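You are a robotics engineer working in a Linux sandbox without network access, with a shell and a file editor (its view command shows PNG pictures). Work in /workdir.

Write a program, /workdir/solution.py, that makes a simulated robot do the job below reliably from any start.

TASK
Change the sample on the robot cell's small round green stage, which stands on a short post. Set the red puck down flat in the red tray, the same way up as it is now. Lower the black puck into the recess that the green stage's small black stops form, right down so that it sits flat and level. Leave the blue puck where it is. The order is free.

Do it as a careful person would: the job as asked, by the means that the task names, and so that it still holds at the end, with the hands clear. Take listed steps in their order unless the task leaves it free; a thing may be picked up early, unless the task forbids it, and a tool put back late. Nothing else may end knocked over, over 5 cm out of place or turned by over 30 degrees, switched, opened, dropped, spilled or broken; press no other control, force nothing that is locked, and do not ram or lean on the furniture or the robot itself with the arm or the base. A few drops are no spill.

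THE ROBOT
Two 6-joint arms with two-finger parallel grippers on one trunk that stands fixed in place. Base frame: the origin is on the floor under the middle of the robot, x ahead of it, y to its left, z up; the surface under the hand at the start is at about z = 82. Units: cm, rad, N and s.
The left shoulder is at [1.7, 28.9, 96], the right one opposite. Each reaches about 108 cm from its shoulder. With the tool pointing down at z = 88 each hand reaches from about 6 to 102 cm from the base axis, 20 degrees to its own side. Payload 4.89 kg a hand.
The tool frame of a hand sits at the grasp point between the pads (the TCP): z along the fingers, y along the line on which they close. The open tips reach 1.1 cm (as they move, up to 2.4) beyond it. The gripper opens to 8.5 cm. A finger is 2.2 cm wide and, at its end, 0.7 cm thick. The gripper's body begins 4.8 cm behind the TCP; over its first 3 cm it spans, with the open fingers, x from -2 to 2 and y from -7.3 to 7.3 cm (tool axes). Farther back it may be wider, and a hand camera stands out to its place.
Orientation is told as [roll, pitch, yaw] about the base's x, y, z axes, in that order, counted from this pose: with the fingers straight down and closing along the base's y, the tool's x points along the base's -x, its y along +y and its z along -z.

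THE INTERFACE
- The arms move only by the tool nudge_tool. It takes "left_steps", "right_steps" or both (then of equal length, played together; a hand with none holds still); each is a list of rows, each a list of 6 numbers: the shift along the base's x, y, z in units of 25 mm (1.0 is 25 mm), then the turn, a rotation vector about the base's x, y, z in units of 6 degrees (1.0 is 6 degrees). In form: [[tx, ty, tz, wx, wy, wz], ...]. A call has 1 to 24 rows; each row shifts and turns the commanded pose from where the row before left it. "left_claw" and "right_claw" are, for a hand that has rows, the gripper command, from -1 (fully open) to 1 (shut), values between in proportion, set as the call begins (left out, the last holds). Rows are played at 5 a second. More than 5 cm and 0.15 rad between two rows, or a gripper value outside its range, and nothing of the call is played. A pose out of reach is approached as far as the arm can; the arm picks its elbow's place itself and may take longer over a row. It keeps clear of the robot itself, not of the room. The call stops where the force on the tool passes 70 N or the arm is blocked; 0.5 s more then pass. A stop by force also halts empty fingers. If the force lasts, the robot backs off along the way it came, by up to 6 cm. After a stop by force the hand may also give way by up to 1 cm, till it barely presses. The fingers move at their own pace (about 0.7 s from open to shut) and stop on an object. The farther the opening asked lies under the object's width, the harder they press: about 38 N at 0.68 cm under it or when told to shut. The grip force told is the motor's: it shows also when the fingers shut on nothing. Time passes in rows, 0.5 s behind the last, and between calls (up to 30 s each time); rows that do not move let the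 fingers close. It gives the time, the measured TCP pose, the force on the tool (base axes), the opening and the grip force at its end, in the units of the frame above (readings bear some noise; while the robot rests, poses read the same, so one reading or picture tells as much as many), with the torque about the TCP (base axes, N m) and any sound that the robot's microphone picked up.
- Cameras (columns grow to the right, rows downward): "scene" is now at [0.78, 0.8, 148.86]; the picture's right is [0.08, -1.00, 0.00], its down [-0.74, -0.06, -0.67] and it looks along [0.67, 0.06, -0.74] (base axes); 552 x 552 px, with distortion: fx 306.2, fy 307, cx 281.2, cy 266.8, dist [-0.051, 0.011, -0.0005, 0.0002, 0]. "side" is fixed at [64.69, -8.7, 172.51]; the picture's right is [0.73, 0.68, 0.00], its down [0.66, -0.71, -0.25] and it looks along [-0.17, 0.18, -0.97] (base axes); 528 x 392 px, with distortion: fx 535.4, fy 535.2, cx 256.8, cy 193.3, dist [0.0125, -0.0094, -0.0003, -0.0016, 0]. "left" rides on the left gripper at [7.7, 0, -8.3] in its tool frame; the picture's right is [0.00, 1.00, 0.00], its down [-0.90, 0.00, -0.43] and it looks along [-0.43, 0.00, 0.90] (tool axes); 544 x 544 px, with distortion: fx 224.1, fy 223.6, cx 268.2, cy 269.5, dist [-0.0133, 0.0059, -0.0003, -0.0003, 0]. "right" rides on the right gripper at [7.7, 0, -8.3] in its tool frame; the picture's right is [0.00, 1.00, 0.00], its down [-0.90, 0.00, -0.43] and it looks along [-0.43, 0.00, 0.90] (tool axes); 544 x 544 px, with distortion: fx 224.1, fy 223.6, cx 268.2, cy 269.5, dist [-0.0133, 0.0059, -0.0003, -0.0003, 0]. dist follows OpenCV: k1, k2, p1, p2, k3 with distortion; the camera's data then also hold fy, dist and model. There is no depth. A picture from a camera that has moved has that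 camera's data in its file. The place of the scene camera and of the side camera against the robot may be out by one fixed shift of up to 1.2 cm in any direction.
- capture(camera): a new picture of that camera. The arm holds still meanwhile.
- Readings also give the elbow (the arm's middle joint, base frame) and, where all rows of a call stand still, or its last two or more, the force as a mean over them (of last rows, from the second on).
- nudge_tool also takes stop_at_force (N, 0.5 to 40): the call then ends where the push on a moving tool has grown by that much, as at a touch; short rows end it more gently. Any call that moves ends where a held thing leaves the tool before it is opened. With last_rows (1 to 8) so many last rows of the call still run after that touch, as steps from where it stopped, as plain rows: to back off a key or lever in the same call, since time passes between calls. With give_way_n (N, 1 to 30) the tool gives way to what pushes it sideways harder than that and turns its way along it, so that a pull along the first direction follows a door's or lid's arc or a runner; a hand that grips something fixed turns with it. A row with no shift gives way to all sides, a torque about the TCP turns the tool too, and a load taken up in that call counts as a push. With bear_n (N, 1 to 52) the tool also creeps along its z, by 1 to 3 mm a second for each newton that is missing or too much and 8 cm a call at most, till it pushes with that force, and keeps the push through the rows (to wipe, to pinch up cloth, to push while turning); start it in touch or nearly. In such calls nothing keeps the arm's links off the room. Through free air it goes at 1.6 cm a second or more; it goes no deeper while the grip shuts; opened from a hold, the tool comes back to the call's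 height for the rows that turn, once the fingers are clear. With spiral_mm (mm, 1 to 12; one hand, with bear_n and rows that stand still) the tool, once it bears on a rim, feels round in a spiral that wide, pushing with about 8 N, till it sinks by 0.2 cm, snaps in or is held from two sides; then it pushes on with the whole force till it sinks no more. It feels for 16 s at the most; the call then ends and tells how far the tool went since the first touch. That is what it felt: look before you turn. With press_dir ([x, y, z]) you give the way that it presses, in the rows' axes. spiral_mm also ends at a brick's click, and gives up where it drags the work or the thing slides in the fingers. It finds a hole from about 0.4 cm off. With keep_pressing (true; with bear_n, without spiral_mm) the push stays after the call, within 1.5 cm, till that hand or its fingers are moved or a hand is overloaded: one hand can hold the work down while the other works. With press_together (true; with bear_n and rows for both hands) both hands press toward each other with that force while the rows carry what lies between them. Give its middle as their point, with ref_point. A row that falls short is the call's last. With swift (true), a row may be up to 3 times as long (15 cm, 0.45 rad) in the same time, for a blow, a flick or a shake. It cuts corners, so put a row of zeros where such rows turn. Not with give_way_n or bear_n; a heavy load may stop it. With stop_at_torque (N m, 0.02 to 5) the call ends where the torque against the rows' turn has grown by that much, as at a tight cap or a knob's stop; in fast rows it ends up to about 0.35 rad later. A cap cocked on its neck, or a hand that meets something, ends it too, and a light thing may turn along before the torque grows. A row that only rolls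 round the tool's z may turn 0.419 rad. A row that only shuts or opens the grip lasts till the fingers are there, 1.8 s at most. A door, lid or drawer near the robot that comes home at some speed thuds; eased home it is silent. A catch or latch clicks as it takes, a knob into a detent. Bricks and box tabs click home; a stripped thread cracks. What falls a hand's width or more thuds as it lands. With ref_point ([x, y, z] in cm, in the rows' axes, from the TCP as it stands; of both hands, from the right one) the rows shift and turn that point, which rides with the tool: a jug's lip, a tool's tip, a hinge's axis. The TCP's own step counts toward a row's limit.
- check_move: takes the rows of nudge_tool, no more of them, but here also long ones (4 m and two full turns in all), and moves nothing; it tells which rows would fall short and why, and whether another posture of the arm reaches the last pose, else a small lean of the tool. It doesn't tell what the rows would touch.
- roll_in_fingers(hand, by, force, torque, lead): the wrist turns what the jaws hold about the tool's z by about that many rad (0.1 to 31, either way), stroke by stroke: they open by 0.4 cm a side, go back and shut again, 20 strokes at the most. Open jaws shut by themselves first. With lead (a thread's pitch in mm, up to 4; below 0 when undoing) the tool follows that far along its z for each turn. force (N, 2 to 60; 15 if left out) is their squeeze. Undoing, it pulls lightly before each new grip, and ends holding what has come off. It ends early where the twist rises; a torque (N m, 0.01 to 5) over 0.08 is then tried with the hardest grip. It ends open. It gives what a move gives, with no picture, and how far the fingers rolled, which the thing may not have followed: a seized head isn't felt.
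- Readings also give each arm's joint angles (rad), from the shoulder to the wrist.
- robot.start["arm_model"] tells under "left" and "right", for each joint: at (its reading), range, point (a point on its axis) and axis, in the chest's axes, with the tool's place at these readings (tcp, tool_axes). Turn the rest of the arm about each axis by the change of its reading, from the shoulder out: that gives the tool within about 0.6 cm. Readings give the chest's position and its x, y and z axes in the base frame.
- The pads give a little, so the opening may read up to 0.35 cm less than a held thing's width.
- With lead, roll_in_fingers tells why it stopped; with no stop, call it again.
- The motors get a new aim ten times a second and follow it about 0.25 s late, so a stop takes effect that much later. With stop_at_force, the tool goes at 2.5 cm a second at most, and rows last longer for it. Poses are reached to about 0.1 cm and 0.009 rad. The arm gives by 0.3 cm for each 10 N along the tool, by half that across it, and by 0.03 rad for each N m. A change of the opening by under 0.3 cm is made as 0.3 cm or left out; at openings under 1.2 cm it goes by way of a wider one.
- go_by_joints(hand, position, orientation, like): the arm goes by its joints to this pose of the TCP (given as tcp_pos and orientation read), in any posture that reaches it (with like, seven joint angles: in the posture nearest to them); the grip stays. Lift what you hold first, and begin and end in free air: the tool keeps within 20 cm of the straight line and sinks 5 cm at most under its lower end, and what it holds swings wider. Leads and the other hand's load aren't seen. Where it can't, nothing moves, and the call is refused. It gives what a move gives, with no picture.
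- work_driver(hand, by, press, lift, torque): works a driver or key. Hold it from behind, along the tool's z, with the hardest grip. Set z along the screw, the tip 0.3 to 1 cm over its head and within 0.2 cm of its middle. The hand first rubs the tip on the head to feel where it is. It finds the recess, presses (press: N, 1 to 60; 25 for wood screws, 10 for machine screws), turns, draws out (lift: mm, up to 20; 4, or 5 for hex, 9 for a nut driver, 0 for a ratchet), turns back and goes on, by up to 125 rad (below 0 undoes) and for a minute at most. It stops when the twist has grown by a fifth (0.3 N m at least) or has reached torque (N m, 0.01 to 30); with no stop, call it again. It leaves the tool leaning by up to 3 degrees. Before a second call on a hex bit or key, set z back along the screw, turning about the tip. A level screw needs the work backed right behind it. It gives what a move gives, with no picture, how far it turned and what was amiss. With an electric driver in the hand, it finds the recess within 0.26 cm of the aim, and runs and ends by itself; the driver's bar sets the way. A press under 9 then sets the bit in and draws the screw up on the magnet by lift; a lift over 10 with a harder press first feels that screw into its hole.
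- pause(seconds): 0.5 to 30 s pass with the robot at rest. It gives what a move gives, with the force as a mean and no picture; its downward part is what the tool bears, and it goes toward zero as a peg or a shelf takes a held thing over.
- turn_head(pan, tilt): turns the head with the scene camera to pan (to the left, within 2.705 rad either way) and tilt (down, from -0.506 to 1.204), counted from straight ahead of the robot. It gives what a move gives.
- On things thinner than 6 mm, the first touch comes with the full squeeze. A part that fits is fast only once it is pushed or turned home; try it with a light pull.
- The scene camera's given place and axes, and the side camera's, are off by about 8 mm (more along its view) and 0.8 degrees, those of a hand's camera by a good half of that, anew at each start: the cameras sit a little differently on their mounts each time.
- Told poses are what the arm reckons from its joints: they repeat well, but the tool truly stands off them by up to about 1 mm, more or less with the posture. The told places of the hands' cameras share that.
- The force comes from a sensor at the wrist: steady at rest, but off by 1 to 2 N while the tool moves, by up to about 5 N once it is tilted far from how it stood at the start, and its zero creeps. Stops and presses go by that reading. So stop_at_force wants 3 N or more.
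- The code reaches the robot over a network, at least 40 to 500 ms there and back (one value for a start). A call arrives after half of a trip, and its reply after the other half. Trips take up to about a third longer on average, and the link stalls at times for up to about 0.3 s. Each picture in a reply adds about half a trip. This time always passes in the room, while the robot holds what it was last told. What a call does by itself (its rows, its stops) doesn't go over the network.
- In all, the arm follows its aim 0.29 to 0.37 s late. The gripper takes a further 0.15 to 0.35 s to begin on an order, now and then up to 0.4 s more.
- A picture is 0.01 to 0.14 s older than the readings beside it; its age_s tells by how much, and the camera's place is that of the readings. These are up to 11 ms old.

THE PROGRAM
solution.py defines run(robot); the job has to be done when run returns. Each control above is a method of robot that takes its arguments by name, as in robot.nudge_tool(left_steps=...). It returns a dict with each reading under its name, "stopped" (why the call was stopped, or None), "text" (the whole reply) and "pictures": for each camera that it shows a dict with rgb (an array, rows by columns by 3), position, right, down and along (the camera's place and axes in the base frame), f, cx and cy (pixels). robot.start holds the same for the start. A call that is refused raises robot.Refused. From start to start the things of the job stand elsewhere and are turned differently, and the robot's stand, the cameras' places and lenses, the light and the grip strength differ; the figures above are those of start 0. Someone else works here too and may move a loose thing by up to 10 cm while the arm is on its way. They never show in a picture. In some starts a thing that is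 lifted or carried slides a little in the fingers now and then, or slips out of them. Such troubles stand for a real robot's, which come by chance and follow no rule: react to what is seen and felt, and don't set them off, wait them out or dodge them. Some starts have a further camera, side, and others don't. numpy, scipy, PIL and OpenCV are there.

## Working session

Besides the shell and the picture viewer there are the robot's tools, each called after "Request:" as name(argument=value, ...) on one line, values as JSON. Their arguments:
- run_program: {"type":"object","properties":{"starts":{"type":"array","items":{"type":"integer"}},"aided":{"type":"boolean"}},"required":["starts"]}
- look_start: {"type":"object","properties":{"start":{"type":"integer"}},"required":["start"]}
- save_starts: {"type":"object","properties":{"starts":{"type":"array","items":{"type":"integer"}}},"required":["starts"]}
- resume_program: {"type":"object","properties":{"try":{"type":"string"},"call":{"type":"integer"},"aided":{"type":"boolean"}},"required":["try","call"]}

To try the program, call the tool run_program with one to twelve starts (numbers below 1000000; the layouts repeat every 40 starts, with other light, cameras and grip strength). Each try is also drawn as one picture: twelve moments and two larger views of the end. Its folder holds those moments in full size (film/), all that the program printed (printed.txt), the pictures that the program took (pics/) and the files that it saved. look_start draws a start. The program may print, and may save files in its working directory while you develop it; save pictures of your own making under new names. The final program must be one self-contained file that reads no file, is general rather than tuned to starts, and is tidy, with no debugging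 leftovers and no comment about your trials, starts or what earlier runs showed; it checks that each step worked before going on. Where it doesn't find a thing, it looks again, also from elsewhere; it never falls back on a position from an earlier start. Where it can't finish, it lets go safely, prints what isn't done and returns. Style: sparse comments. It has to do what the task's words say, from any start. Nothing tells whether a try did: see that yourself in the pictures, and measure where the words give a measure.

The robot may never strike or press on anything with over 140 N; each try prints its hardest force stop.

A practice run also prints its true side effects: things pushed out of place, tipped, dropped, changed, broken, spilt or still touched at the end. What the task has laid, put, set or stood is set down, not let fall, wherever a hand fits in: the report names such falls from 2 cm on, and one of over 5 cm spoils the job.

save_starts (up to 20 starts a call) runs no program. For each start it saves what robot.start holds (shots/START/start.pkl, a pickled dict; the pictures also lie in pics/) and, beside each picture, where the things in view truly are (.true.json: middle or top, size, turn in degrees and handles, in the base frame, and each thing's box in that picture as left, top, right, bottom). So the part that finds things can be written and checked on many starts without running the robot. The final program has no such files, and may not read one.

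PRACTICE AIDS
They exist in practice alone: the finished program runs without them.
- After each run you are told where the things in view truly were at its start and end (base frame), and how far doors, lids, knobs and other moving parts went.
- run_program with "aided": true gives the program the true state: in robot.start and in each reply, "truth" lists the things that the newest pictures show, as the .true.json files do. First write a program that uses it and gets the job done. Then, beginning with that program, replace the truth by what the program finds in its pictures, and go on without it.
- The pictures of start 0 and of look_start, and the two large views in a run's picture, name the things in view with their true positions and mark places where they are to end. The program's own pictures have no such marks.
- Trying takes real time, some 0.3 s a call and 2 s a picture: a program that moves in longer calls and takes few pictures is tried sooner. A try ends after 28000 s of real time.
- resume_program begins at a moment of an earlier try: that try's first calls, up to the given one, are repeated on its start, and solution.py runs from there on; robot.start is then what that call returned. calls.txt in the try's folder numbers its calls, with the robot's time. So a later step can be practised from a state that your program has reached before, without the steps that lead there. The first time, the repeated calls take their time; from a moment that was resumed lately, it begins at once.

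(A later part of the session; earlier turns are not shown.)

View /workdir/v/a1.png

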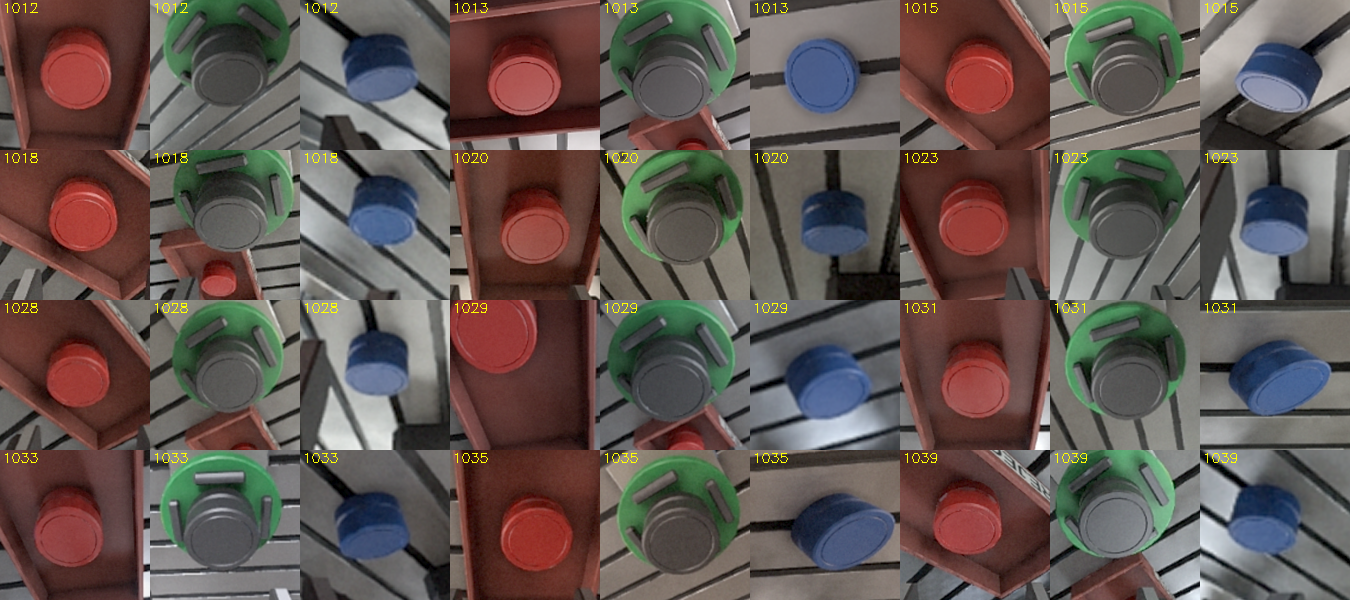

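```bash
cd /workdir && md5sum solution.py good_032.py && wc -l solution.py && ls runs/032_start1033 && cat runs/032_start1033/printed.txt && cat runs/032_start1033/calls.txt | cut -c1-260
```

```text
1a241cf6bc00e7c83af0c9ea5f2f0308  solution.py
1a241cf6bc00e7c83af0c9ea5f2f0308  good_032.py
1441 solution.py
calls.txt
film
film.png
pics
printed.txt
solution.py
Starting over with the red puck: the left hand did not arrive: stopped in row 10 (left hand): the force on the tool changed by as much as was asked.
Starting over with the red puck: the left hand did not arrive: stopped in row 11 (left hand): the force on the tool changed by as much as was asked.
The red puck sits flat in the red tray.
The black puck sits flat in the recess of the stage.
1 1.5 s nudge_tool
2 5.3 s nudge_tool
3 6.7 s nudge_tool
4 8.7 s nudge_tool
5 8.9 s capture
6 13.0 s nudge_tool
7 13.1 s capture
8 17.7 s nudge_tool
9 17.9 s capture
10 22.1 s nudge_tool
11 22.3 s capture
12 24.5 s nudge_tool
13 24.7 s capture
14 29.1 s nudge_tool
15 30.6 s nudge_tool
16 30.8 s capture
17 34.7 s nudge_tool
18 36.3 s nudge_tool
19 39.1 s nudge_tool
20 41.9 s nudge_tool
21 44.1 s nudge_tool
22 44.2 s capture
23 48.0 s nudge_tool
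24 49.6 s pause
25 51.1 s nudge_tool
26 53.3 s nudge_tool
27 56.0 s nudge_tool
28 56.1 s capture
29 59.7 s nudge_tool
30 59.8 s capture
31 62.1 s nudge_tool
32 62.3 s capture
33 67.7 s nudge_tool
34 67.8 s capture
35 72.8 s nudge_tool
36 73.0 s capture
37 78.0 s nudge_tool
38 78.2 s capture
39 82.6 s nudge_tool
40 86.8 s nudge_tool
41 88.0 s nudge_tool
42 88.2 s capture
43 95.9 s nudge_tool
44 96.0 s capture
45 99.3 s nudge_tool
46 100.9 s pause
47 103.1 s nudge_tool
48 105.4 s nudge_tool
49 105.6 s capture
50 109.3 s nudge_tool
51 112.1 s nudge_tool
52 112.3 s capture
53 114.5 s nudge_tool
54 114.7 s capture
55 119.5 s nudge_tool
56 119.6 s capture
57 123.8 s nudge_tool
58 123.9 s capture
59 128.3 s nudge_tool
60 129.6 s nudge_tool
61 129.7 s capture
62 133.5 s nudge_tool
63 136.9 s nudge_tool
64 138.2 s nudge_tool
65 138.3 s capture
66 147.5 s nudge_tool
67 147.7 s capture
68 151.5 s nudge_tool
69 153.1 s nudge_tool
70 155.9 s nudge_tool
71 158.0 s nudge_tool
72 159.8 s nudge_tool
73 160.0 s capture
74 163.5 s nudge_tool
75 163.7 s capture
76 165.1 s nudge_tool
77 167.6 s nudge_tool
78 167.8 s capture
79 169.8 s nudge_tool
80 172.7 s nudge_tool
81 175.4 s nudge_tool
82 175.6 s capture
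83 180.3 s nudge_tool
84 180.5 s capture
85 184.1 s nudge_tool
86 187.6 s nudge_tool
87 189.8 s nudge_tool
88 189.9 s capture
89 200.6 s nudge_tool
90 200.8 s capture
91 204.4 s nudge_tool
92 206.1 s nudge_tool
93 209.1 s nudge_tool
94 212.6 s nudge_tool
95 213.8 s nudge_tool
96 214.0 s capture
97 217.2 s nudge_tool
98 217.4 s capture
99 218.9 s nudge_tool
100 221.4 s nudge_tool
101 221.6 s capture
102 223.4 s nudge_tool
103 226.5 s nudge_tool
104 227.8 s nudge_tool
105 227.9 s capture
106 233.7 s nudge_tool
107 233.9 s capture
108 237.1 s nudge_tool
109 237.3 s capture
110 240.1 s nudge_tool
111 241.7 s nudge_tool
112 241.9 s capture
113 247.5 s nudge_tool
114 248.7 s nudge_tool
115 248.9 s capture
116 251.7 s nudge_tool
117 251.8 s capture
118 257.9 s nudge_tool
119 258.1 s capture
120 263.5 s nudge_tool
121 263.6 s capture
122 268.1 s nudge_tool
123 272.3 s nudge_tool
124 272.4 s capture
125 276.6 s nudge_tool
126 280.0 s nudge_tool
```

```bash
cd /workdir && cat src/c_job.py
```

```text
class Hand(Arm):
    """Moves one hand and takes its pictures."""

    def __init__(self, robot, name):
        super().__init__(name, robot.start)
        self.robot, self.name, self.state = robot, name, robot.start
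        self.mount = np.zeros(6)
        self.calibrated = False

    def reading(self, key):
        return np.array(self.state[f"{self.name}_{key}"], float)

    @property
    def width(self):
        return float(self.reading("grip_width"))

    @property
    def frame(self):
        return self.reading("tcp_pos"), Rotation.from_euler("xyz", self.reading("orientation")).as_matrix() @ TOOL_DOWN

    @property
    def pose(self):
        place, axes = self.frame
        yaw = np.arctan2(-axes[0, 1], axes[1, 1])
        return self.unwind(np.r_[place, yaw, np.arctan2(axes[:, 2] @ heading(yaw), -axes[2, 2])])

    def holds(self, held):
        return abs(self.width - held.width) < 0.45 and self.reading("grasp_force") > 1

    def nudge(self, rows, **options):
        try:
            self.state = self.robot.nudge_tool(**{f"{self.name}_steps": np.asarray(rows).tolist()}, **options)
        except self.robot.Refused as refusal:
            raise Trouble(f"a move was refused: {refusal}")
        if "leant on" in self.state["text"]:
            raise Trouble(f"the {self.name} arm touched something")
        return self.state["stopped"]

    def open_to(self, width):
        if abs(self.width - width) > 0.2:
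            self.nudge(np.zeros((1, 6)), **{f"{self.name}_claw": 1 - 2 * width / FULL_OPEN})

    def advance(self, goal, step, **options):
        """Go straight toward a pose; tells why the move was stopped, if it was."""
        start = self.pose
        count = int(max(np.linalg.norm((goal - start)[:3]) / step, np.linalg.norm((goal - start)[3:]) / 0.11)) + 1
        poses = np.linspace(start, goal, count + 1)
        axes = tool_axes(poses)
        axes[0] = self.frame[1]
        turns = Rotation.from_matrix(axes[1:] @ axes[:-1].transpose(0, 2, 1)).as_rotvec()
        rows = np.c_[np.diff(poses[:, :3], axis=0) / ROW_SHIFT, turns / ROW_TURN]
        for part in np.array_split(rows, (count + 23) // 24):
            if self.nudge(part, **options):
                return self.state["stopped"]
        return None

    def move(self, goal, step=2.2, **options):
        stopped = self.advance(goal, step, **options)
        if stopped or pose_distance(self.pose, goal) > 1.0:
            raise Trouble(f"the {self.name} hand did not arrive: {(stopped or 'it fell short').split(';')[0]}")

    def ease(self, goal):
        self.move(goal, 0.4, stop_at_force=6)

    def view(self):
        return View(self.robot.capture(camera=self.name)["pictures"][self.name], self.width).mount(self.mount)

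    def rise_to(self, height, step=2.2):
        if self.pose[2] < height - 0.2:
            self.move(raised(self.pose, height - self.pose[2]), step)

    @property
    def rest(self):
        return PARK * [1, -self.inward, 1, 1, 1]


def displaced(before, after):
    if after is None:
        return True
    shift = np.linalg.norm(after.centre - before.centre)
    return shift > 0.9 or abs(np.sin(after.yaw - before.yaw)) > 0.12 if isinstance(after, Tray) else shift > 0.5


class Job:
    def __init__(self, robot):
        self.robot, self.rng = robot, np.random.default_rng(0)
        self.hand, self.spare = (Hand(robot, name) for name in HANDS)
        self.cell, self.things = None, {}
        self.carried = self.grasped = self.held = None
        self.exit_height, self.opening = 0.0, FULL_OPEN
        self.set_down, self.astray, self.snags = set(), set(), []
        self.changed = False

    def solids(self, but=None):
        loose = [solid for name, thing in self.things.items() if name != but for solid in thing.solids()]
        return self.cell.fittings() + self.cell.stage() + loose

    def screens(self, but):
        return self.solids(but) + (self.held.placed(*self.hand.frame).solids() if self.held else [])

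    def clearance(self, poses):
        """For free moves, which also stay above whatever may be on the table or the stage unseen."""
        unseen = [slab(TABLE_Z + LOOSE_H)] + Puck(self.cell.seat + UP * (STOP_H + PUCK_H / 2)).solids()
        load = self.held.balls() if self.held else ()
        return self.hand.clearance(poses, self.hand.width, self.solids() + unseen, load)

    def travel(self, goal):
        if pose_distance(self.hand.pose, goal) < 0.3:
            return
        path = find_path(self.hand.pose, goal, self.clearance, self.rng)
        if path is None:
            raise Trouble("there is no free way for the hand")
        for pose in path:
            self.hand.move(pose)

    def look(self, target, distance, earlier, slant=0.0):
        """A view of the target at about this slant, if possible from another side than the earlier ones."""
        count, draw = 800, self.rng.uniform
        poses = np.c_[np.zeros((count, 3)), self.hand.bearing(target) + draw(-2, 2, count), draw(-0.4, 0.6, count)]
        axes = tool_axes(poses)
        rays = np.einsum("nij,nj->ni", axes @ CAMERA_AXES, unit(draw([-0.2, -0.45, 1], [0.2, -0.05, 1], (count, 3))))
        stretch = 1 + draw(0, 1, count) ** 3
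        eyes = target - rays * distance * stretch[:, None]
        poses[:, :3] = eyes - axes @ CAMERA_AT
        free = self.clearance(poses) > 2
        if not free.any():
            raise Trouble("there is no room to look")
        hidden = 1 - in_sight(eyes[:, None], target + ring(UP, 6) * PUCK_R + UP * PUCK_R, self.solids()).mean(1)
        cost = 0.015 * pose_distance(poses, self.hand.pose) + 3 * stretch + 3 * hidden
        cost += (1.25 + 16 * slant) * (np.arccos(-unit(rays)[:, 2]) - slant) ** 2
        for yaw, ray in earlier:
            cost += np.exp(-((poses[:, 3] - yaw) / 0.8) ** 2) + 5 * slant * np.exp(-((rays - ray) ** 2).sum(1) / 0.4)
        best = np.where(free, cost, np.inf).argmin()
        earlier.append((poses[best, 3], rays[best]))
        self.travel(poses[best])
        return self.hand.view()

    def find_cell(self):
        """Find the stage from high up, first where the fixed cameras suggest it."""
        room, area = Cell([0, 0, TABLE_Z], 0.0), (40, 115, -65, 65)
        views = [View(picture) for name, picture in self.robot.start["pictures"].items() if name not in HANDS]
        guesses = sorted((guess for view in views for guess in stage_guesses(view, room, area)), key=lambda g: -g[0])
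        lookouts = [(np.clip(np.arctan2(spot[1], spot[0]), -0.2, 0.4), 50) for _, spot in guesses[:1]]
        self.spare.rise_to(SAFE_Z)
        self.spare.move(self.spare.rest)
        self.hand.rise_to(SAFE_Z)
        for bearing, reach in lookouts + [(0.05, 54), (0.35, 52), (-0.2, 56), (0.1, 44)]:
            self.hand.move(np.r_[heading(np.array(bearing))[:2] * reach, SAFE_Z, bearing, 0.35])
            view = self.hand.view()
            seat = find_stage(view, room, area)
            if seat is not None:
                self.cell = Cell(np.r_[seat[:2], TABLE_Z], 0.0)
                self.cell.yaw = slot_direction(views + [view], self.cell)
                return
        raise Impasse("the green stage was not found")

    def calibrate(self):
        """Measure the stage and the mount of the hand's camera together."""
        sightings, earlier = [], []
        for distance in (30, 22, 17, 16, 19, 25, 17, 21):
            view = self.look(self.cell.seat, distance, earlier)
            seat = find_stage(view, self.cell, (-11, 11, -11, 11))
            sightings += [] if seat is None else [(view, seat)]
            if len(sightings) < 4:
                continue
            seat, mount, scatter = calibrate(sightings)
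            if scatter < 2:
                views = [view.mount(mount) for view, _ in sightings]
                self.hand.mount, self.hand.calibrated = mount, True
                self.cell.foot = seat - UP * STAGE_RISE
                self.cell.yaw = slot_direction(views, self.cell)
                for view in reversed(views):
                    self.discover(view)
                return
        raise Impasse("the views of the stage do not agree")

    def search(self, views, name):
        if name == "tray":
            return find_tray(views[-1], self.cell, self.screens(name))
        area, axes = (TABLE_AREA, tumbled_axes()) if name in self.astray else (WORK_AREA, [UP])
        return find_puck(views, name, self.cell, self.screens(name), area, axes)

    def discover(self, view):
        for name in THINGS:
            if name not in {*self.things, *self.astray, self.carried}:
                seen, merit = self.search([view], name)
                if merit > SURE:
                    self.things[name] = seen

    def examine(self, colour, guess):
        """Measure a puck from three sides; it is forgotten if they do not bear the guess out. Gives the last view."""
        astray, earlier = colour in self.astray, []
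        self.things[colour] = guess
        try:
            views = [self.look(guess.centre, 15, earlier, 0.5) for _ in range(3)]
        finally:
            del self.things[colour]
        guesses = [guess] + [Puck(guess.centre, axis) for axis in tumbled_axes() if astray]
        puck, merit = measure_puck(views, colour, guesses, self.solids())
        if merit > (FAINT if puck.tilt < 0.25 else SURE):
            kept = puck.axis @ guess.axis
            trusted = not astray or colour in self.set_down and puck.lying and abs(kept) > 0.7
            self.things[colour] = Puck(puck.centre, puck.axis * kept if trusted else top_end(views, puck))
        return views[-1]

    def locate(self, name):
        """Look over the table until the thing is found; tells whether it was."""
        spots = np.array([[9, -15, 0], [-5, -13, 0], [0, -2, 4], [16, -19, 0], [13, -4, 0], [5, -21, 0]])
        astray, earlier = name in self.astray, []
        if astray:
            outskirts = np.r_[grid([0, -20, 22], [-2, -22, 18], [0])[1:], [[-8, 28, 0], [14, 32, 0]]]
            spots = np.r_[spots[2::-1], spots[3:], outskirts]
        for spot in self.cell.foot + spots @ turn_z(self.cell.yaw).T:
            if name in self.things:
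                break
            with suppress(Trouble):
                # A fallen puck may rest in any way; it takes two views to tell it from slots and corners.
                earlier = [] if astray else earlier
                views = [self.look(spot, 23, earlier, slant) for slant in ((0.35, 0.35) if astray else (0.2,))]
                seen, merit = self.search(views, name)
                if merit > SURE and not astray:
                    self.things[name] = seen
                elif merit > FAINT and name != "tray":
                    self.examine(name, seen)
        return name in self.things

    def need(self, name):
        if not self.locate(name):
            self.astray |= {name} - {"tray"}
            raise Impasse(f"the {'red tray' if name == 'tray' else name + ' puck'} was not found")
        return self.things[name]

    def anything_moved(self, view, but=None):
        """Check the loose things against a view, and look for those that are not where they were."""
        before = {name: known for name, known in self.things.items() if name != but}
        for name, known in before.items():
            screens = self.screens(name)
            if name == "tray":
                if not tray_stays(view, known, screens):
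                    del self.things[name]
            elif view.shows(known.rim(), screens).mean() > 0.7 and view.scale(known.centre) > 7:
                seen, merit = fit_puck([view], name, known, screens)
                if merit < FAINT or displaced(known, seen):
                    del self.things[name]
                elif view.centred(seen.centre):
                    self.things[name] = seen
        self.discover(view)
        for name in sorted(before, key=THINGS.index):
            self.locate(name)
        moved = any(displaced(known, self.things.get(name)) for name, known in before.items())
        self.changed |= moved
        return moved

    def goals(self, colour):
        if colour == "black":
            spots = [self.cell.seat]
        else:
            tray = self.need("tray")
            spots = [tray.foot + heading(tray.yaw) * along + UP * TRAY_FLOOR for along in (0, -3.5, 3.5)]
        pucks = [Puck(spot + UP * PUCK_H / 2) for spot in spots]
        return [puck for puck in pucks if gap(np.r_[puck.rim(), [puck.centre]], self.solids(colour)).min() > 0.2]

    def relay_spots(self, colour):
        """Open places on the table at which a puck can be put down, flat or lying, to be taken anew."""
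        points = self.cell.foot + grid([-8, 4, 16], [-16, 0, 16], [0]) @ turn_z(self.cell.yaw).T
        axes = [UP, -UP, *heading(self.cell.yaw + np.arange(16) * np.pi / 8)]
        return [Puck(point + UP * Puck(point, axis).half_height, axis)
                for point in points[gap(points, self.solids(colour)) > 3.5] for axis in axes]

    def ways(self, hand, colour, holds, pucks):
        """For each hold and puck, the best way for the hand to be there: (price, opening, pose)."""
        solids = self.solids(colour) + [slab(TABLE_Z)]
        table = np.full((len(holds), len(pucks), 7), np.inf)
        for row, held in zip(table, holds):
            groups = [poses_for(held, puck) for puck in pucks]
            owners = np.repeat(np.arange(len(pucks)), [len(group) for group in groups])
            if not len(owners):
                continue
            poses = hand.unwind(np.concatenate(groups))
            lifted = np.concatenate([raised(poses, by) for by in (0, HOVER / 2, HOVER)])
            effort = 0.04 * abs(poses[:, 3] - hand.bearing(poses)) + 0.08 * abs(poses[:, 3:] - [hand.pose[3], 0]).sum(1)
            effort += sum(2.0 * (pose_distance(poses, snag) < 4) for snag in self.snags)
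            entries = []
            for play, price in ((1.5, 0.0), (0.7, 0.45)):
                room = hand.clearance(lifted, held.width + play, solids, finger_balls(held.width), 6.0)
                room = np.maximum(room.reshape(3, -1).min(0), -1)
                risk = np.where(room > -0.4, 0.3 * np.maximum(1.5 - room, 0) + 3 * np.exp(-room / 0.2), np.inf)
                entries.append(np.c_[price + effort + risk, np.full(len(poses), held.width + play), poses])
            entries = np.concatenate(entries)
            for owner in np.unique(owners):
                own = entries[np.tile(owners, 2) == owner]
                row[owner] = own[own[:, 0].argmin()]
        return table

    def plan(self, hand, colour):
        """The first move of the cheapest chain that brings a puck to its place, top up."""
        goals = self.goals(colour)
        if not goals:
            raise Impasse(f"the place for the {colour} puck is taken")
        holds, prices = zip(*grips(), *[(self.held, np.inf)] * bool(self.held))
        if self.held:
            takes = np.r_[np.full((len(holds) - 1, 7), np.inf), np.zeros((1, 7))]
        else:
            takes = self.ways(hand, colour, holds, [self.need(colour)])[:, 0]
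            takes[:, 0] += prices
        for pucks in (goals, goals + self.relay_spots(colour)):
            puts = self.ways(hand, colour, holds, pucks)
            to_go = np.r_[0.15 * np.sign(range(len(goals))), np.full(len(pucks) - len(goals), DEAD_END_PRICE)]
            for _ in range(4):
                onward = (puts[..., 0] + to_go).min(1) + prices
                to_go = np.minimum(to_go, REGRIP_PRICE + (puts[..., 0] + onward[:, None]).min(0))
            totals = takes[:, :1] + puts[..., 0] + to_go
            if totals.min() < FAIR_PRICE:
                break
        hold, puck = np.unravel_index(totals.argmin(), totals.shape)
        return Move(totals.min(), holds[hold], takes[hold, 1:], puts[hold, puck, 1:], pucks[puck])

    def choose_move(self, colour):
        """Plan how to take a puck, and change hands if the other one gets at it much better."""
        self.locate("tray")
        self.locate("blue")
        move = self.plan(self.hand, colour)
        if move.price > FAIR_PRICE and (other := self.plan(self.spare, colour)).price + SWAP_PRICE < move.price:
            self.travel(self.hand.rest)
            self.hand, self.spare, move = self.spare, self.hand, other
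            if not self.hand.calibrated:
                self.calibrate()
        return move

    def approach(self, colour):
        """Hover over a puck, ready to take it; gives the pose and the hold for that."""
        for _ in range(RETRIES):
            move = self.choose_move(colour)
            if move.price > SLIDE_PRICE and (stroke := self.plan_slide(colour)):
                self.slide(colour, *stroke)
                continue
            if np.isinf(move.price):
                del self.things[colour]
                raise Impasse(f"no hand can get at the {colour} puck")
            self.opening, pose = move.take[0], move.take[1:]
            self.hand.open_to(self.opening)
            self.travel(raised(pose, HOVER))
            if not self.anything_moved(self.hand.view()):
                pose = self.aim(move.held, self.things[colour], pose)
                self.travel(raised(pose, HOVER))
                return pose, move.held
        raise Trouble(f"the {colour} puck does not stay put")

    def aim(self, held, puck, near):
        poses = self.hand.unwind(poses_for(held, puck))
        nearest = poses[np.argsort(pose_distance(poses, near))[:1]]
        if not len(nearest) or self.hand.clearance(nearest, self.hand.width, self.cell.fittings())[0] < -0.5:
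            raise Trouble("the hand would have to lean or reach too far")
        return nearest[0]

    def plan_slide(self, colour):
        """A pose with the fingertips on the puck and a shift that make it much easier to take, or None."""
        hand, puck, solids = self.hand, self.things[colour], self.solids(colour)
        if puck.tilt > 0.2:
            return None
        walls = [[*solid[:6], 0, 999] for solid in solids if solid[6] < puck.centre[2] < solid[7] + 1.0]
        shifts = np.concatenate([heading(self.cell.yaw + np.arange(16) * np.pi / 8) * by for by in (2.0, 4.0, 7.0)])
        room = gap(puck.centre + shifts[:, None] * np.linspace(0, 1, 11)[:, None], walls, PUCK_R)
        shifts = np.r_[np.zeros((1, 3)), shifts[room.min(1) > min(room[0, 0], 0) - 0.15]]
        holds, prices = zip(*grips())
        takes = self.ways(hand, colour, holds, [Puck(puck.centre + shift) for shift in shifts])[..., 0].T + prices
        costs = takes.min(1) + 0.1 * np.linalg.norm(shifts, axis=1)
        for k in np.argsort(costs):
            if not costs[k] + SLIDE_PRICE < costs[0]:
                break
            poses = hand.unwind(fingertip_poses(puck.centre + UP * PUCK_H / 2 + unit(shifts[k]) * PUCK_R / 3))
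            steps = [np.r_[shifts[k] * share + UP * by, 0, 0] for share, by in grid([0, 0.5, 1], [0, HOVER])]
            room = np.min([hand.clearance(poses + step, 0.0, solids + [slab(TABLE_Z)], (), 6.0) for step in steps], 0)
            best = (np.minimum(room, 1.5) - 0.01 * pose_distance(poses, hand.pose * [1, 1, 1, 1, 0])).argmax()
            if room[best] > 0:
                return poses[best], shifts[k]
        return None

    def slide(self, colour, pose, shift):
        """Draw a hemmed-in or distant puck along by its top."""
        self.opening = 0.0
        self.hand.open_to(self.opening)
        self.travel(raised(pose, HOVER))
        if self.anything_moved(self.hand.view()):
            return
        self.travel(raised(pose, HOVER))
        self.exit_height, puck = pose[2] + HOVER, self.things.pop(colour)
        self.hand.ease(raised(pose, 0.8))
        self.hand.advance(raised(pose, -0.5), 0.15, stop_at_force=4)
        steps = np.r_[[-0.25 * UP], np.tile(shift / 20, (20, 1))]
        self.hand.nudge(np.c_[steps / ROW_SHIFT, 0 * steps], stop_at_force=25)
        self.back_out()
        self.examine(colour, Puck(puck.centre + shift, puck.axis))

    def pick(self, colour):
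        pose, held = self.approach(colour)
        self.exit_height = pose[2] + HOVER
        del self.things[colour]
        self.set_down.discard(colour)
        self.snags.append(pose)
        self.hand.ease(pose)
        self.hand.open_to(held.width - SQUEEZE)
        if not self.hand.holds(held):
            raise Trouble(f"the fingers missed the {colour} puck")
        self.carried, self.grasped, self.held = colour, held, held
        self.back_out()
        self.snags.clear()

    def inspect_load(self):
        """Measure the puck in the fingers; gives the view."""
        if not self.hand.holds(self.held):
            raise Trouble(f"the {self.carried} puck has left the fingers")
        view = self.hand.view()
        held, merit = fit_held(view, self.hand.frame, self.grasped)
        if merit > FAINT:
            self.held = held
        return view

    def carry(self):
        """Hover over the best place that the hold allows, and give that place."""
        for _ in range(RETRIES):
            move = self.plan(self.hand, self.carried)
            if np.isinf(move.price):
                raise Impasse(f"there is no room to set the {self.carried} puck down")
            self.opening, pose = move.put[0], move.put[1:]
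            self.travel(raised(pose, HOVER))
            if not self.anything_moved(self.inspect_load()) and self.held.axis @ move.held.axis > np.cos(0.2):
                self.travel(raised(pose, HOVER))
                return move.goal
        raise Trouble("things do not stay put")

    def touch_down(self, goal):
        """Lower the load until it is borne; tells whether that was at the height of the goal."""
        self.hand.ease(raised(self.aim(self.held, goal, self.hand.pose), 1.3))
        self.inspect_load()
        pose = self.aim(self.held, goal, self.hand.pose)
        self.hand.ease(raised(pose, 1.0))
        if self.hand.advance(raised(pose, -0.6), 0.15, stop_at_force=4) is None:
            raise Trouble(f"the {self.carried} puck met no ground")
        before = self.held
        self.inspect_load()
        height = min(held.placed(*self.hand.frame).centre[2] for held in (before, self.held))
        return height - goal.centre[2] < STOP_H / 2

    def place(self):
        colour, goal = self.carried, self.carry()
        self.exit_height = self.hand.pose[2]
        self.snags.append(raised(self.hand.pose, -HOVER))
        # A puck that stays perched is let go all the same: it is then examined and taken afresh.
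        for offset in (0.0, 0.25, -0.25, 0.0):
            if self.touch_down(Puck(goal.centre + heading(self.hand.pose[3]) * offset, goal.axis)):
                break
        self.hand.open_to(self.opening)
        self.things[colour], self.carried, self.held = goal, None, None
        self.set_down.add(colour)
        self.back_out()
        self.snags.clear()

    def back_out(self):
        pose, height, self.exit_height = self.hand.pose, self.exit_height, 0.0
        if pose[2] < height - 0.2:
            self.hand.move(raised(pose, height - pose[2]), 0.5, stop_at_force=12)

    def in_place(self, colour):
        if colour not in self.set_down:
            return False
        self.anything_moved(self.examine(colour, self.need(colour)), but=colour)
        puck = self.need(colour)
        foot = puck.centre - puck.axis * PUCK_H / 2
        if colour == "red":
            upright = puck.tilt < 0.3 and foot[2] < TABLE_Z + TRAY_FLOOR + 0.8
            return upright and self.need("tray").inside(foot).min() > 1.0
        offset = abs((foot - self.cell.seat) @ turn_z(self.cell.yaw))
        return offset[:2].max() < RECESS_PLAY + 0.05 and offset[2] + puck.tilt * PUCK_R < STOP_H / 2

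    def recover(self):
        self.hand.state = self.robot.pause(seconds=1.0)
        if self.carried and not self.hand.holds(self.held):
            self.astray.add(self.carried)
            self.carried = self.held = None
        with suppress(Trouble):
            if not self.carried:
                self.hand.open_to(self.opening)
            self.back_out()
            if self.snags and self.things.pop("tray", None):
                self.locate("tray")

    def let_go(self):
        """Set the load down on whatever lies below."""
        pose = self.hand.pose
        self.exit_height = pose[2]
        with suppress(Trouble):
            self.hand.advance(raised(pose, TABLE_Z - pose[2]), 0.3, stop_at_force=4)
            self.hand.open_to(self.opening)
        self.recover()

    def bring(self, colour):
        """Work on one puck until it is seen in its place; tells whether it is."""
        patience = PATIENCE
        while patience > 0:
            try:
                if self.cell is None:
                    self.find_cell()
                if not self.hand.calibrated:
                    self.calibrate()
                if not self.carried:
                    if self.in_place(colour):
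                        return True
                    self.changed = True
                    self.pick(colour)
                self.place()
                patience -= 1
            except Trouble as trouble:
                print(f"Starting over with the {colour} puck: {trouble}.")
                patience -= trouble.weight
                self.recover()
        if self.carried:
            self.let_go()
        return False

    def withdraw(self):
        if self.cell is not None:
            with suppress(Trouble):
                self.travel(self.hand.rest)


def run(robot):
    job = Job(robot)
    done = {"red": True, "black": True}
    # Both pucks are checked again until a round has passed in which nothing moved.
    for _ in range(RETRIES):
        job.changed = False
        for colour in done:
            done[colour] = done[colour] and job.bring(colour)
        if not job.changed:
            break
    job.withdraw()
    for colour, place in (("red", "in the red tray"), ("black", "in the recess of the stage")):
        if done[colour]:
            print(f"The {colour} puck sits flat {place}.")
        else:
            print(f"Not done: the {colour} puck is not {place}.")
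```

```bash
cd /workdir && ls runs/032_start1033/pics | grep png | head -30; ls src; cat build.sh; cat src/d_spy.py | head -120; cat sm.py | head -40
```

```text
000_left.png
000_right.png
000_scene.png
000_side.png
006_left.png
009_left.png
011_left.png
014_left.png
016_left.png
020_left.png
028_left.png
036_left.png
039_left.png
041_left.png
044_left.png
047_left.png
050_left.png
055_left.png
058_left.png
064_left.png
068_left.png
070_left.png
073_left.png
075_left.png
079_left.png
084_left.png
087_left.png
094_left.png
096_left.png
100_left.png
a_geom.py
b_vision.py
c_job.py
corner_tail.py
d_collect.py
d_drop.py
d_spy.py
drop_tail.py
far_tail.py
old_b_vision.py
one_tail.py
#!/bin/sh
cd /workdir; cat src/a_geom.py src/b_vision.py src/c_job.py ${1:+src/$1.py} > solution.py; python -m py_compile solution.py && wc -l solution.py


import pickle, functools, time
np.set_printoptions(precision=2, suppress=True, linewidth=200)
TRACE = []
class Spy:
    def __init__(self, robot):
        self.r, self.start, self.Refused, self.log, self.last, self.stack = robot, robot.start, robot.Refused, [], robot.start, ['']
    def note(self, *a): TRACE.append(f"{self.last['clock']:6.1f} " + ' ' * len(self.stack) + ' '.join(map(str, a)))
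    def __getattr__(self, name):
        def call(**kw):
            self.last = r = getattr(self.r, name)(**kw); h = 'right' if 'right_steps' in kw else 'left'
            extra = [l for l in r['text'].splitlines() if not l.startswith(('left', 'right', 'clock', 'chest', 'head')) and 'so far' not in l]
            self.note('.', name[:5], h[0], r[h + '_tcp_pos'], r[h + '_orientation'], r[h + '_grip_width'], r[h + '_grasp_force'], r[h + '_force'], extra or '')
            return r
        return call
    def capture(self, camera):
        if len(self.log) > 170: raise RuntimeError('picture budget')
        r = self.r.capture(camera=camera)
        p = dict(r['pictures'][camera]); p['rgb'] = cv2.imencode('.png', p['rgb'])[1]
        self.log.append(('/'.join(self.stack), camera, p, {k: v for k, v in self.last.items() if k != 'pictures'}, r.get('truth')))
        self.note('PIC', len(self.log) - 1, [(t['centre'], t['tilt']) for t in r.get('truth') or [] if 'workp' in t['name']])
        return r
def show(x):
    if isinstance(x, Puck): return f'Puck({x.centre},{x.axis})'
    if isinstance(x, Tray): return f'Tray({x.foot},{np.degrees(x.yaw):.1f})'
    if isinstance(x, Move): return f'{x.price:.2f} held {x.held.axis} take {x.take} put {x.put} {x.goal.axis}'
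    if isinstance(x, tuple): return '(' + ', '.join(map(show, x)) + ')'
    if isinstance(x, (float, np.floating)): return f'{x:.2f}'
    return 'view' if isinstance(x, View) else str(x)
def traced(f):
    @functools.wraps(f)
    def g(*a, **k):
        tag = f.__name__ + ''.join(':' + x for x in a if isinstance(x, str))
        SPY.stack.append(tag); t = time.process_time()
        try: r = f(*a, **k)
        except Trouble as e:
            SPY.stack.pop(); SPY.note(tag, 'TROUBLE', e); raise
        SPY.stack.pop(); SPY.note(tag, '->', show(r), f'[{time.process_time() - t:.1f}s]'); return r
    return g
for n in ('calibrate', 'fit_held', 'measure_puck', 'top_end'): globals()[n] = traced(globals()[n])
_fp, _ft = fit_puck, fit_tray
fit_puck = lambda *a, **k: (_fp if SPY.stack[-1].startswith('search') else traced(_fp))(*a, **k)
fit_tray = lambda *a, **k: (_ft if SPY.stack[-1].startswith('search') else traced(_ft))(*a, **k)
for n in ('find_cell', 'calibrate', 'search', 'anything_moved', 'carry', 'plan', 'approach', 'pick', 'place', 'in_place', 'recover', 'touch_down', 'let_go', 'slide', 'plan_slide'):
    if hasattr(Job, n): setattr(Job, n, traced(getattr(Job, n)))
_run = run
def run(robot):
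    global SPY
    SPY = Spy(robot)
    try: _run(SPY)
    finally:
        pickle.dump(SPY.log, open('log.pkl', 'wb')); open('trace.txt', 'w').write('\n'.join(TRACE))
import sys,re
for run in sys.argv[1:]:
    print('==',run); truth=''
    for l in open(run+'/trace.txt'):
        w=l.split(); l=re.sub(r'\s+',' ',l.strip()); l=re.sub(r' \[\d+\.\ds\]','',l).replace('-0. ','0 ').replace('. ',' ').replace('Puck','')
        if w[1]=='PIC': truth=l.split(' ',3)[3]; pic=w[2]; continue
        if w[1].startswith('measure_puck'):
            g=[float(x) for x in l.split('[')[1].split(']')[0].split()]; T=eval(truth)
            t=min(T,key=lambda t:sum((a-b)**2 for a,b in zip(t[0],g))) if T else None
            print(l.replace('measure_puck','M'),'pic',pic,'T',t)
        elif w[1]=='top_end': print('   top',l.split('->')[1])
        elif w[1]=='DROPPED': print(' '.join(w[:3]))
        elif 'TROUBLE' in l and w[1].split(':')[0] in('pick','place','in_place','calibrate','find_cell') and 'dropped' not in l: print(l[:150])
        elif w[1].startswith('approach') and 'TROUBLE' not in l: print(l[:110])
        elif w[1].startswith(('slide','plan_slide')): print(l[:100])
        elif w[1]=='touch_down' and 'False' in l: print(l)
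        elif w[1].startswith('in_place') and 'True' in l: print(l)
```

View /workdir/runs/032_start1033/film.png

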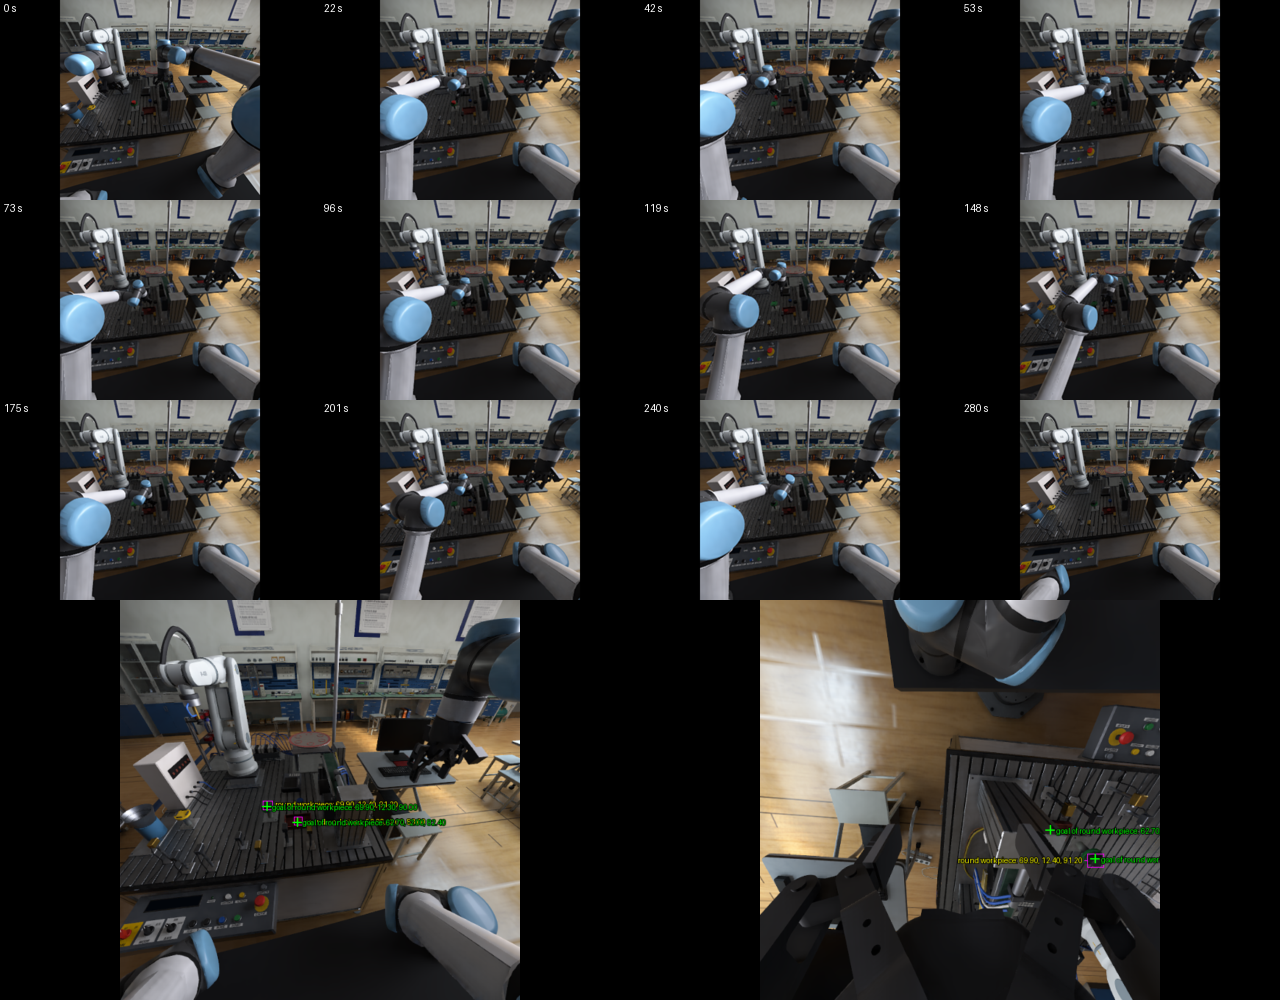

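```bash
cd /workdir && python - <<'E'
import cv2, numpy as np
n=['020','028','036','039','047','050','055','058','064','068','079','084']
ims=[]
for k in n:
    im=cv2.imread(f'runs/032_start1033/pics/{k}_left.png')
    im=(255*(im/255.)**0.6).astype(np.uint8)[40:440,72:472].copy()
    cv2.putText(im,k,(5,20),0,0.7,(0,255,255),2); ims.append(im)
cv2.imwrite('v/t1033.png',np.vstack([np.hstack(ims[i:i+4]) for i in (0,4,8)]))
E
```

```text
(no output)
```

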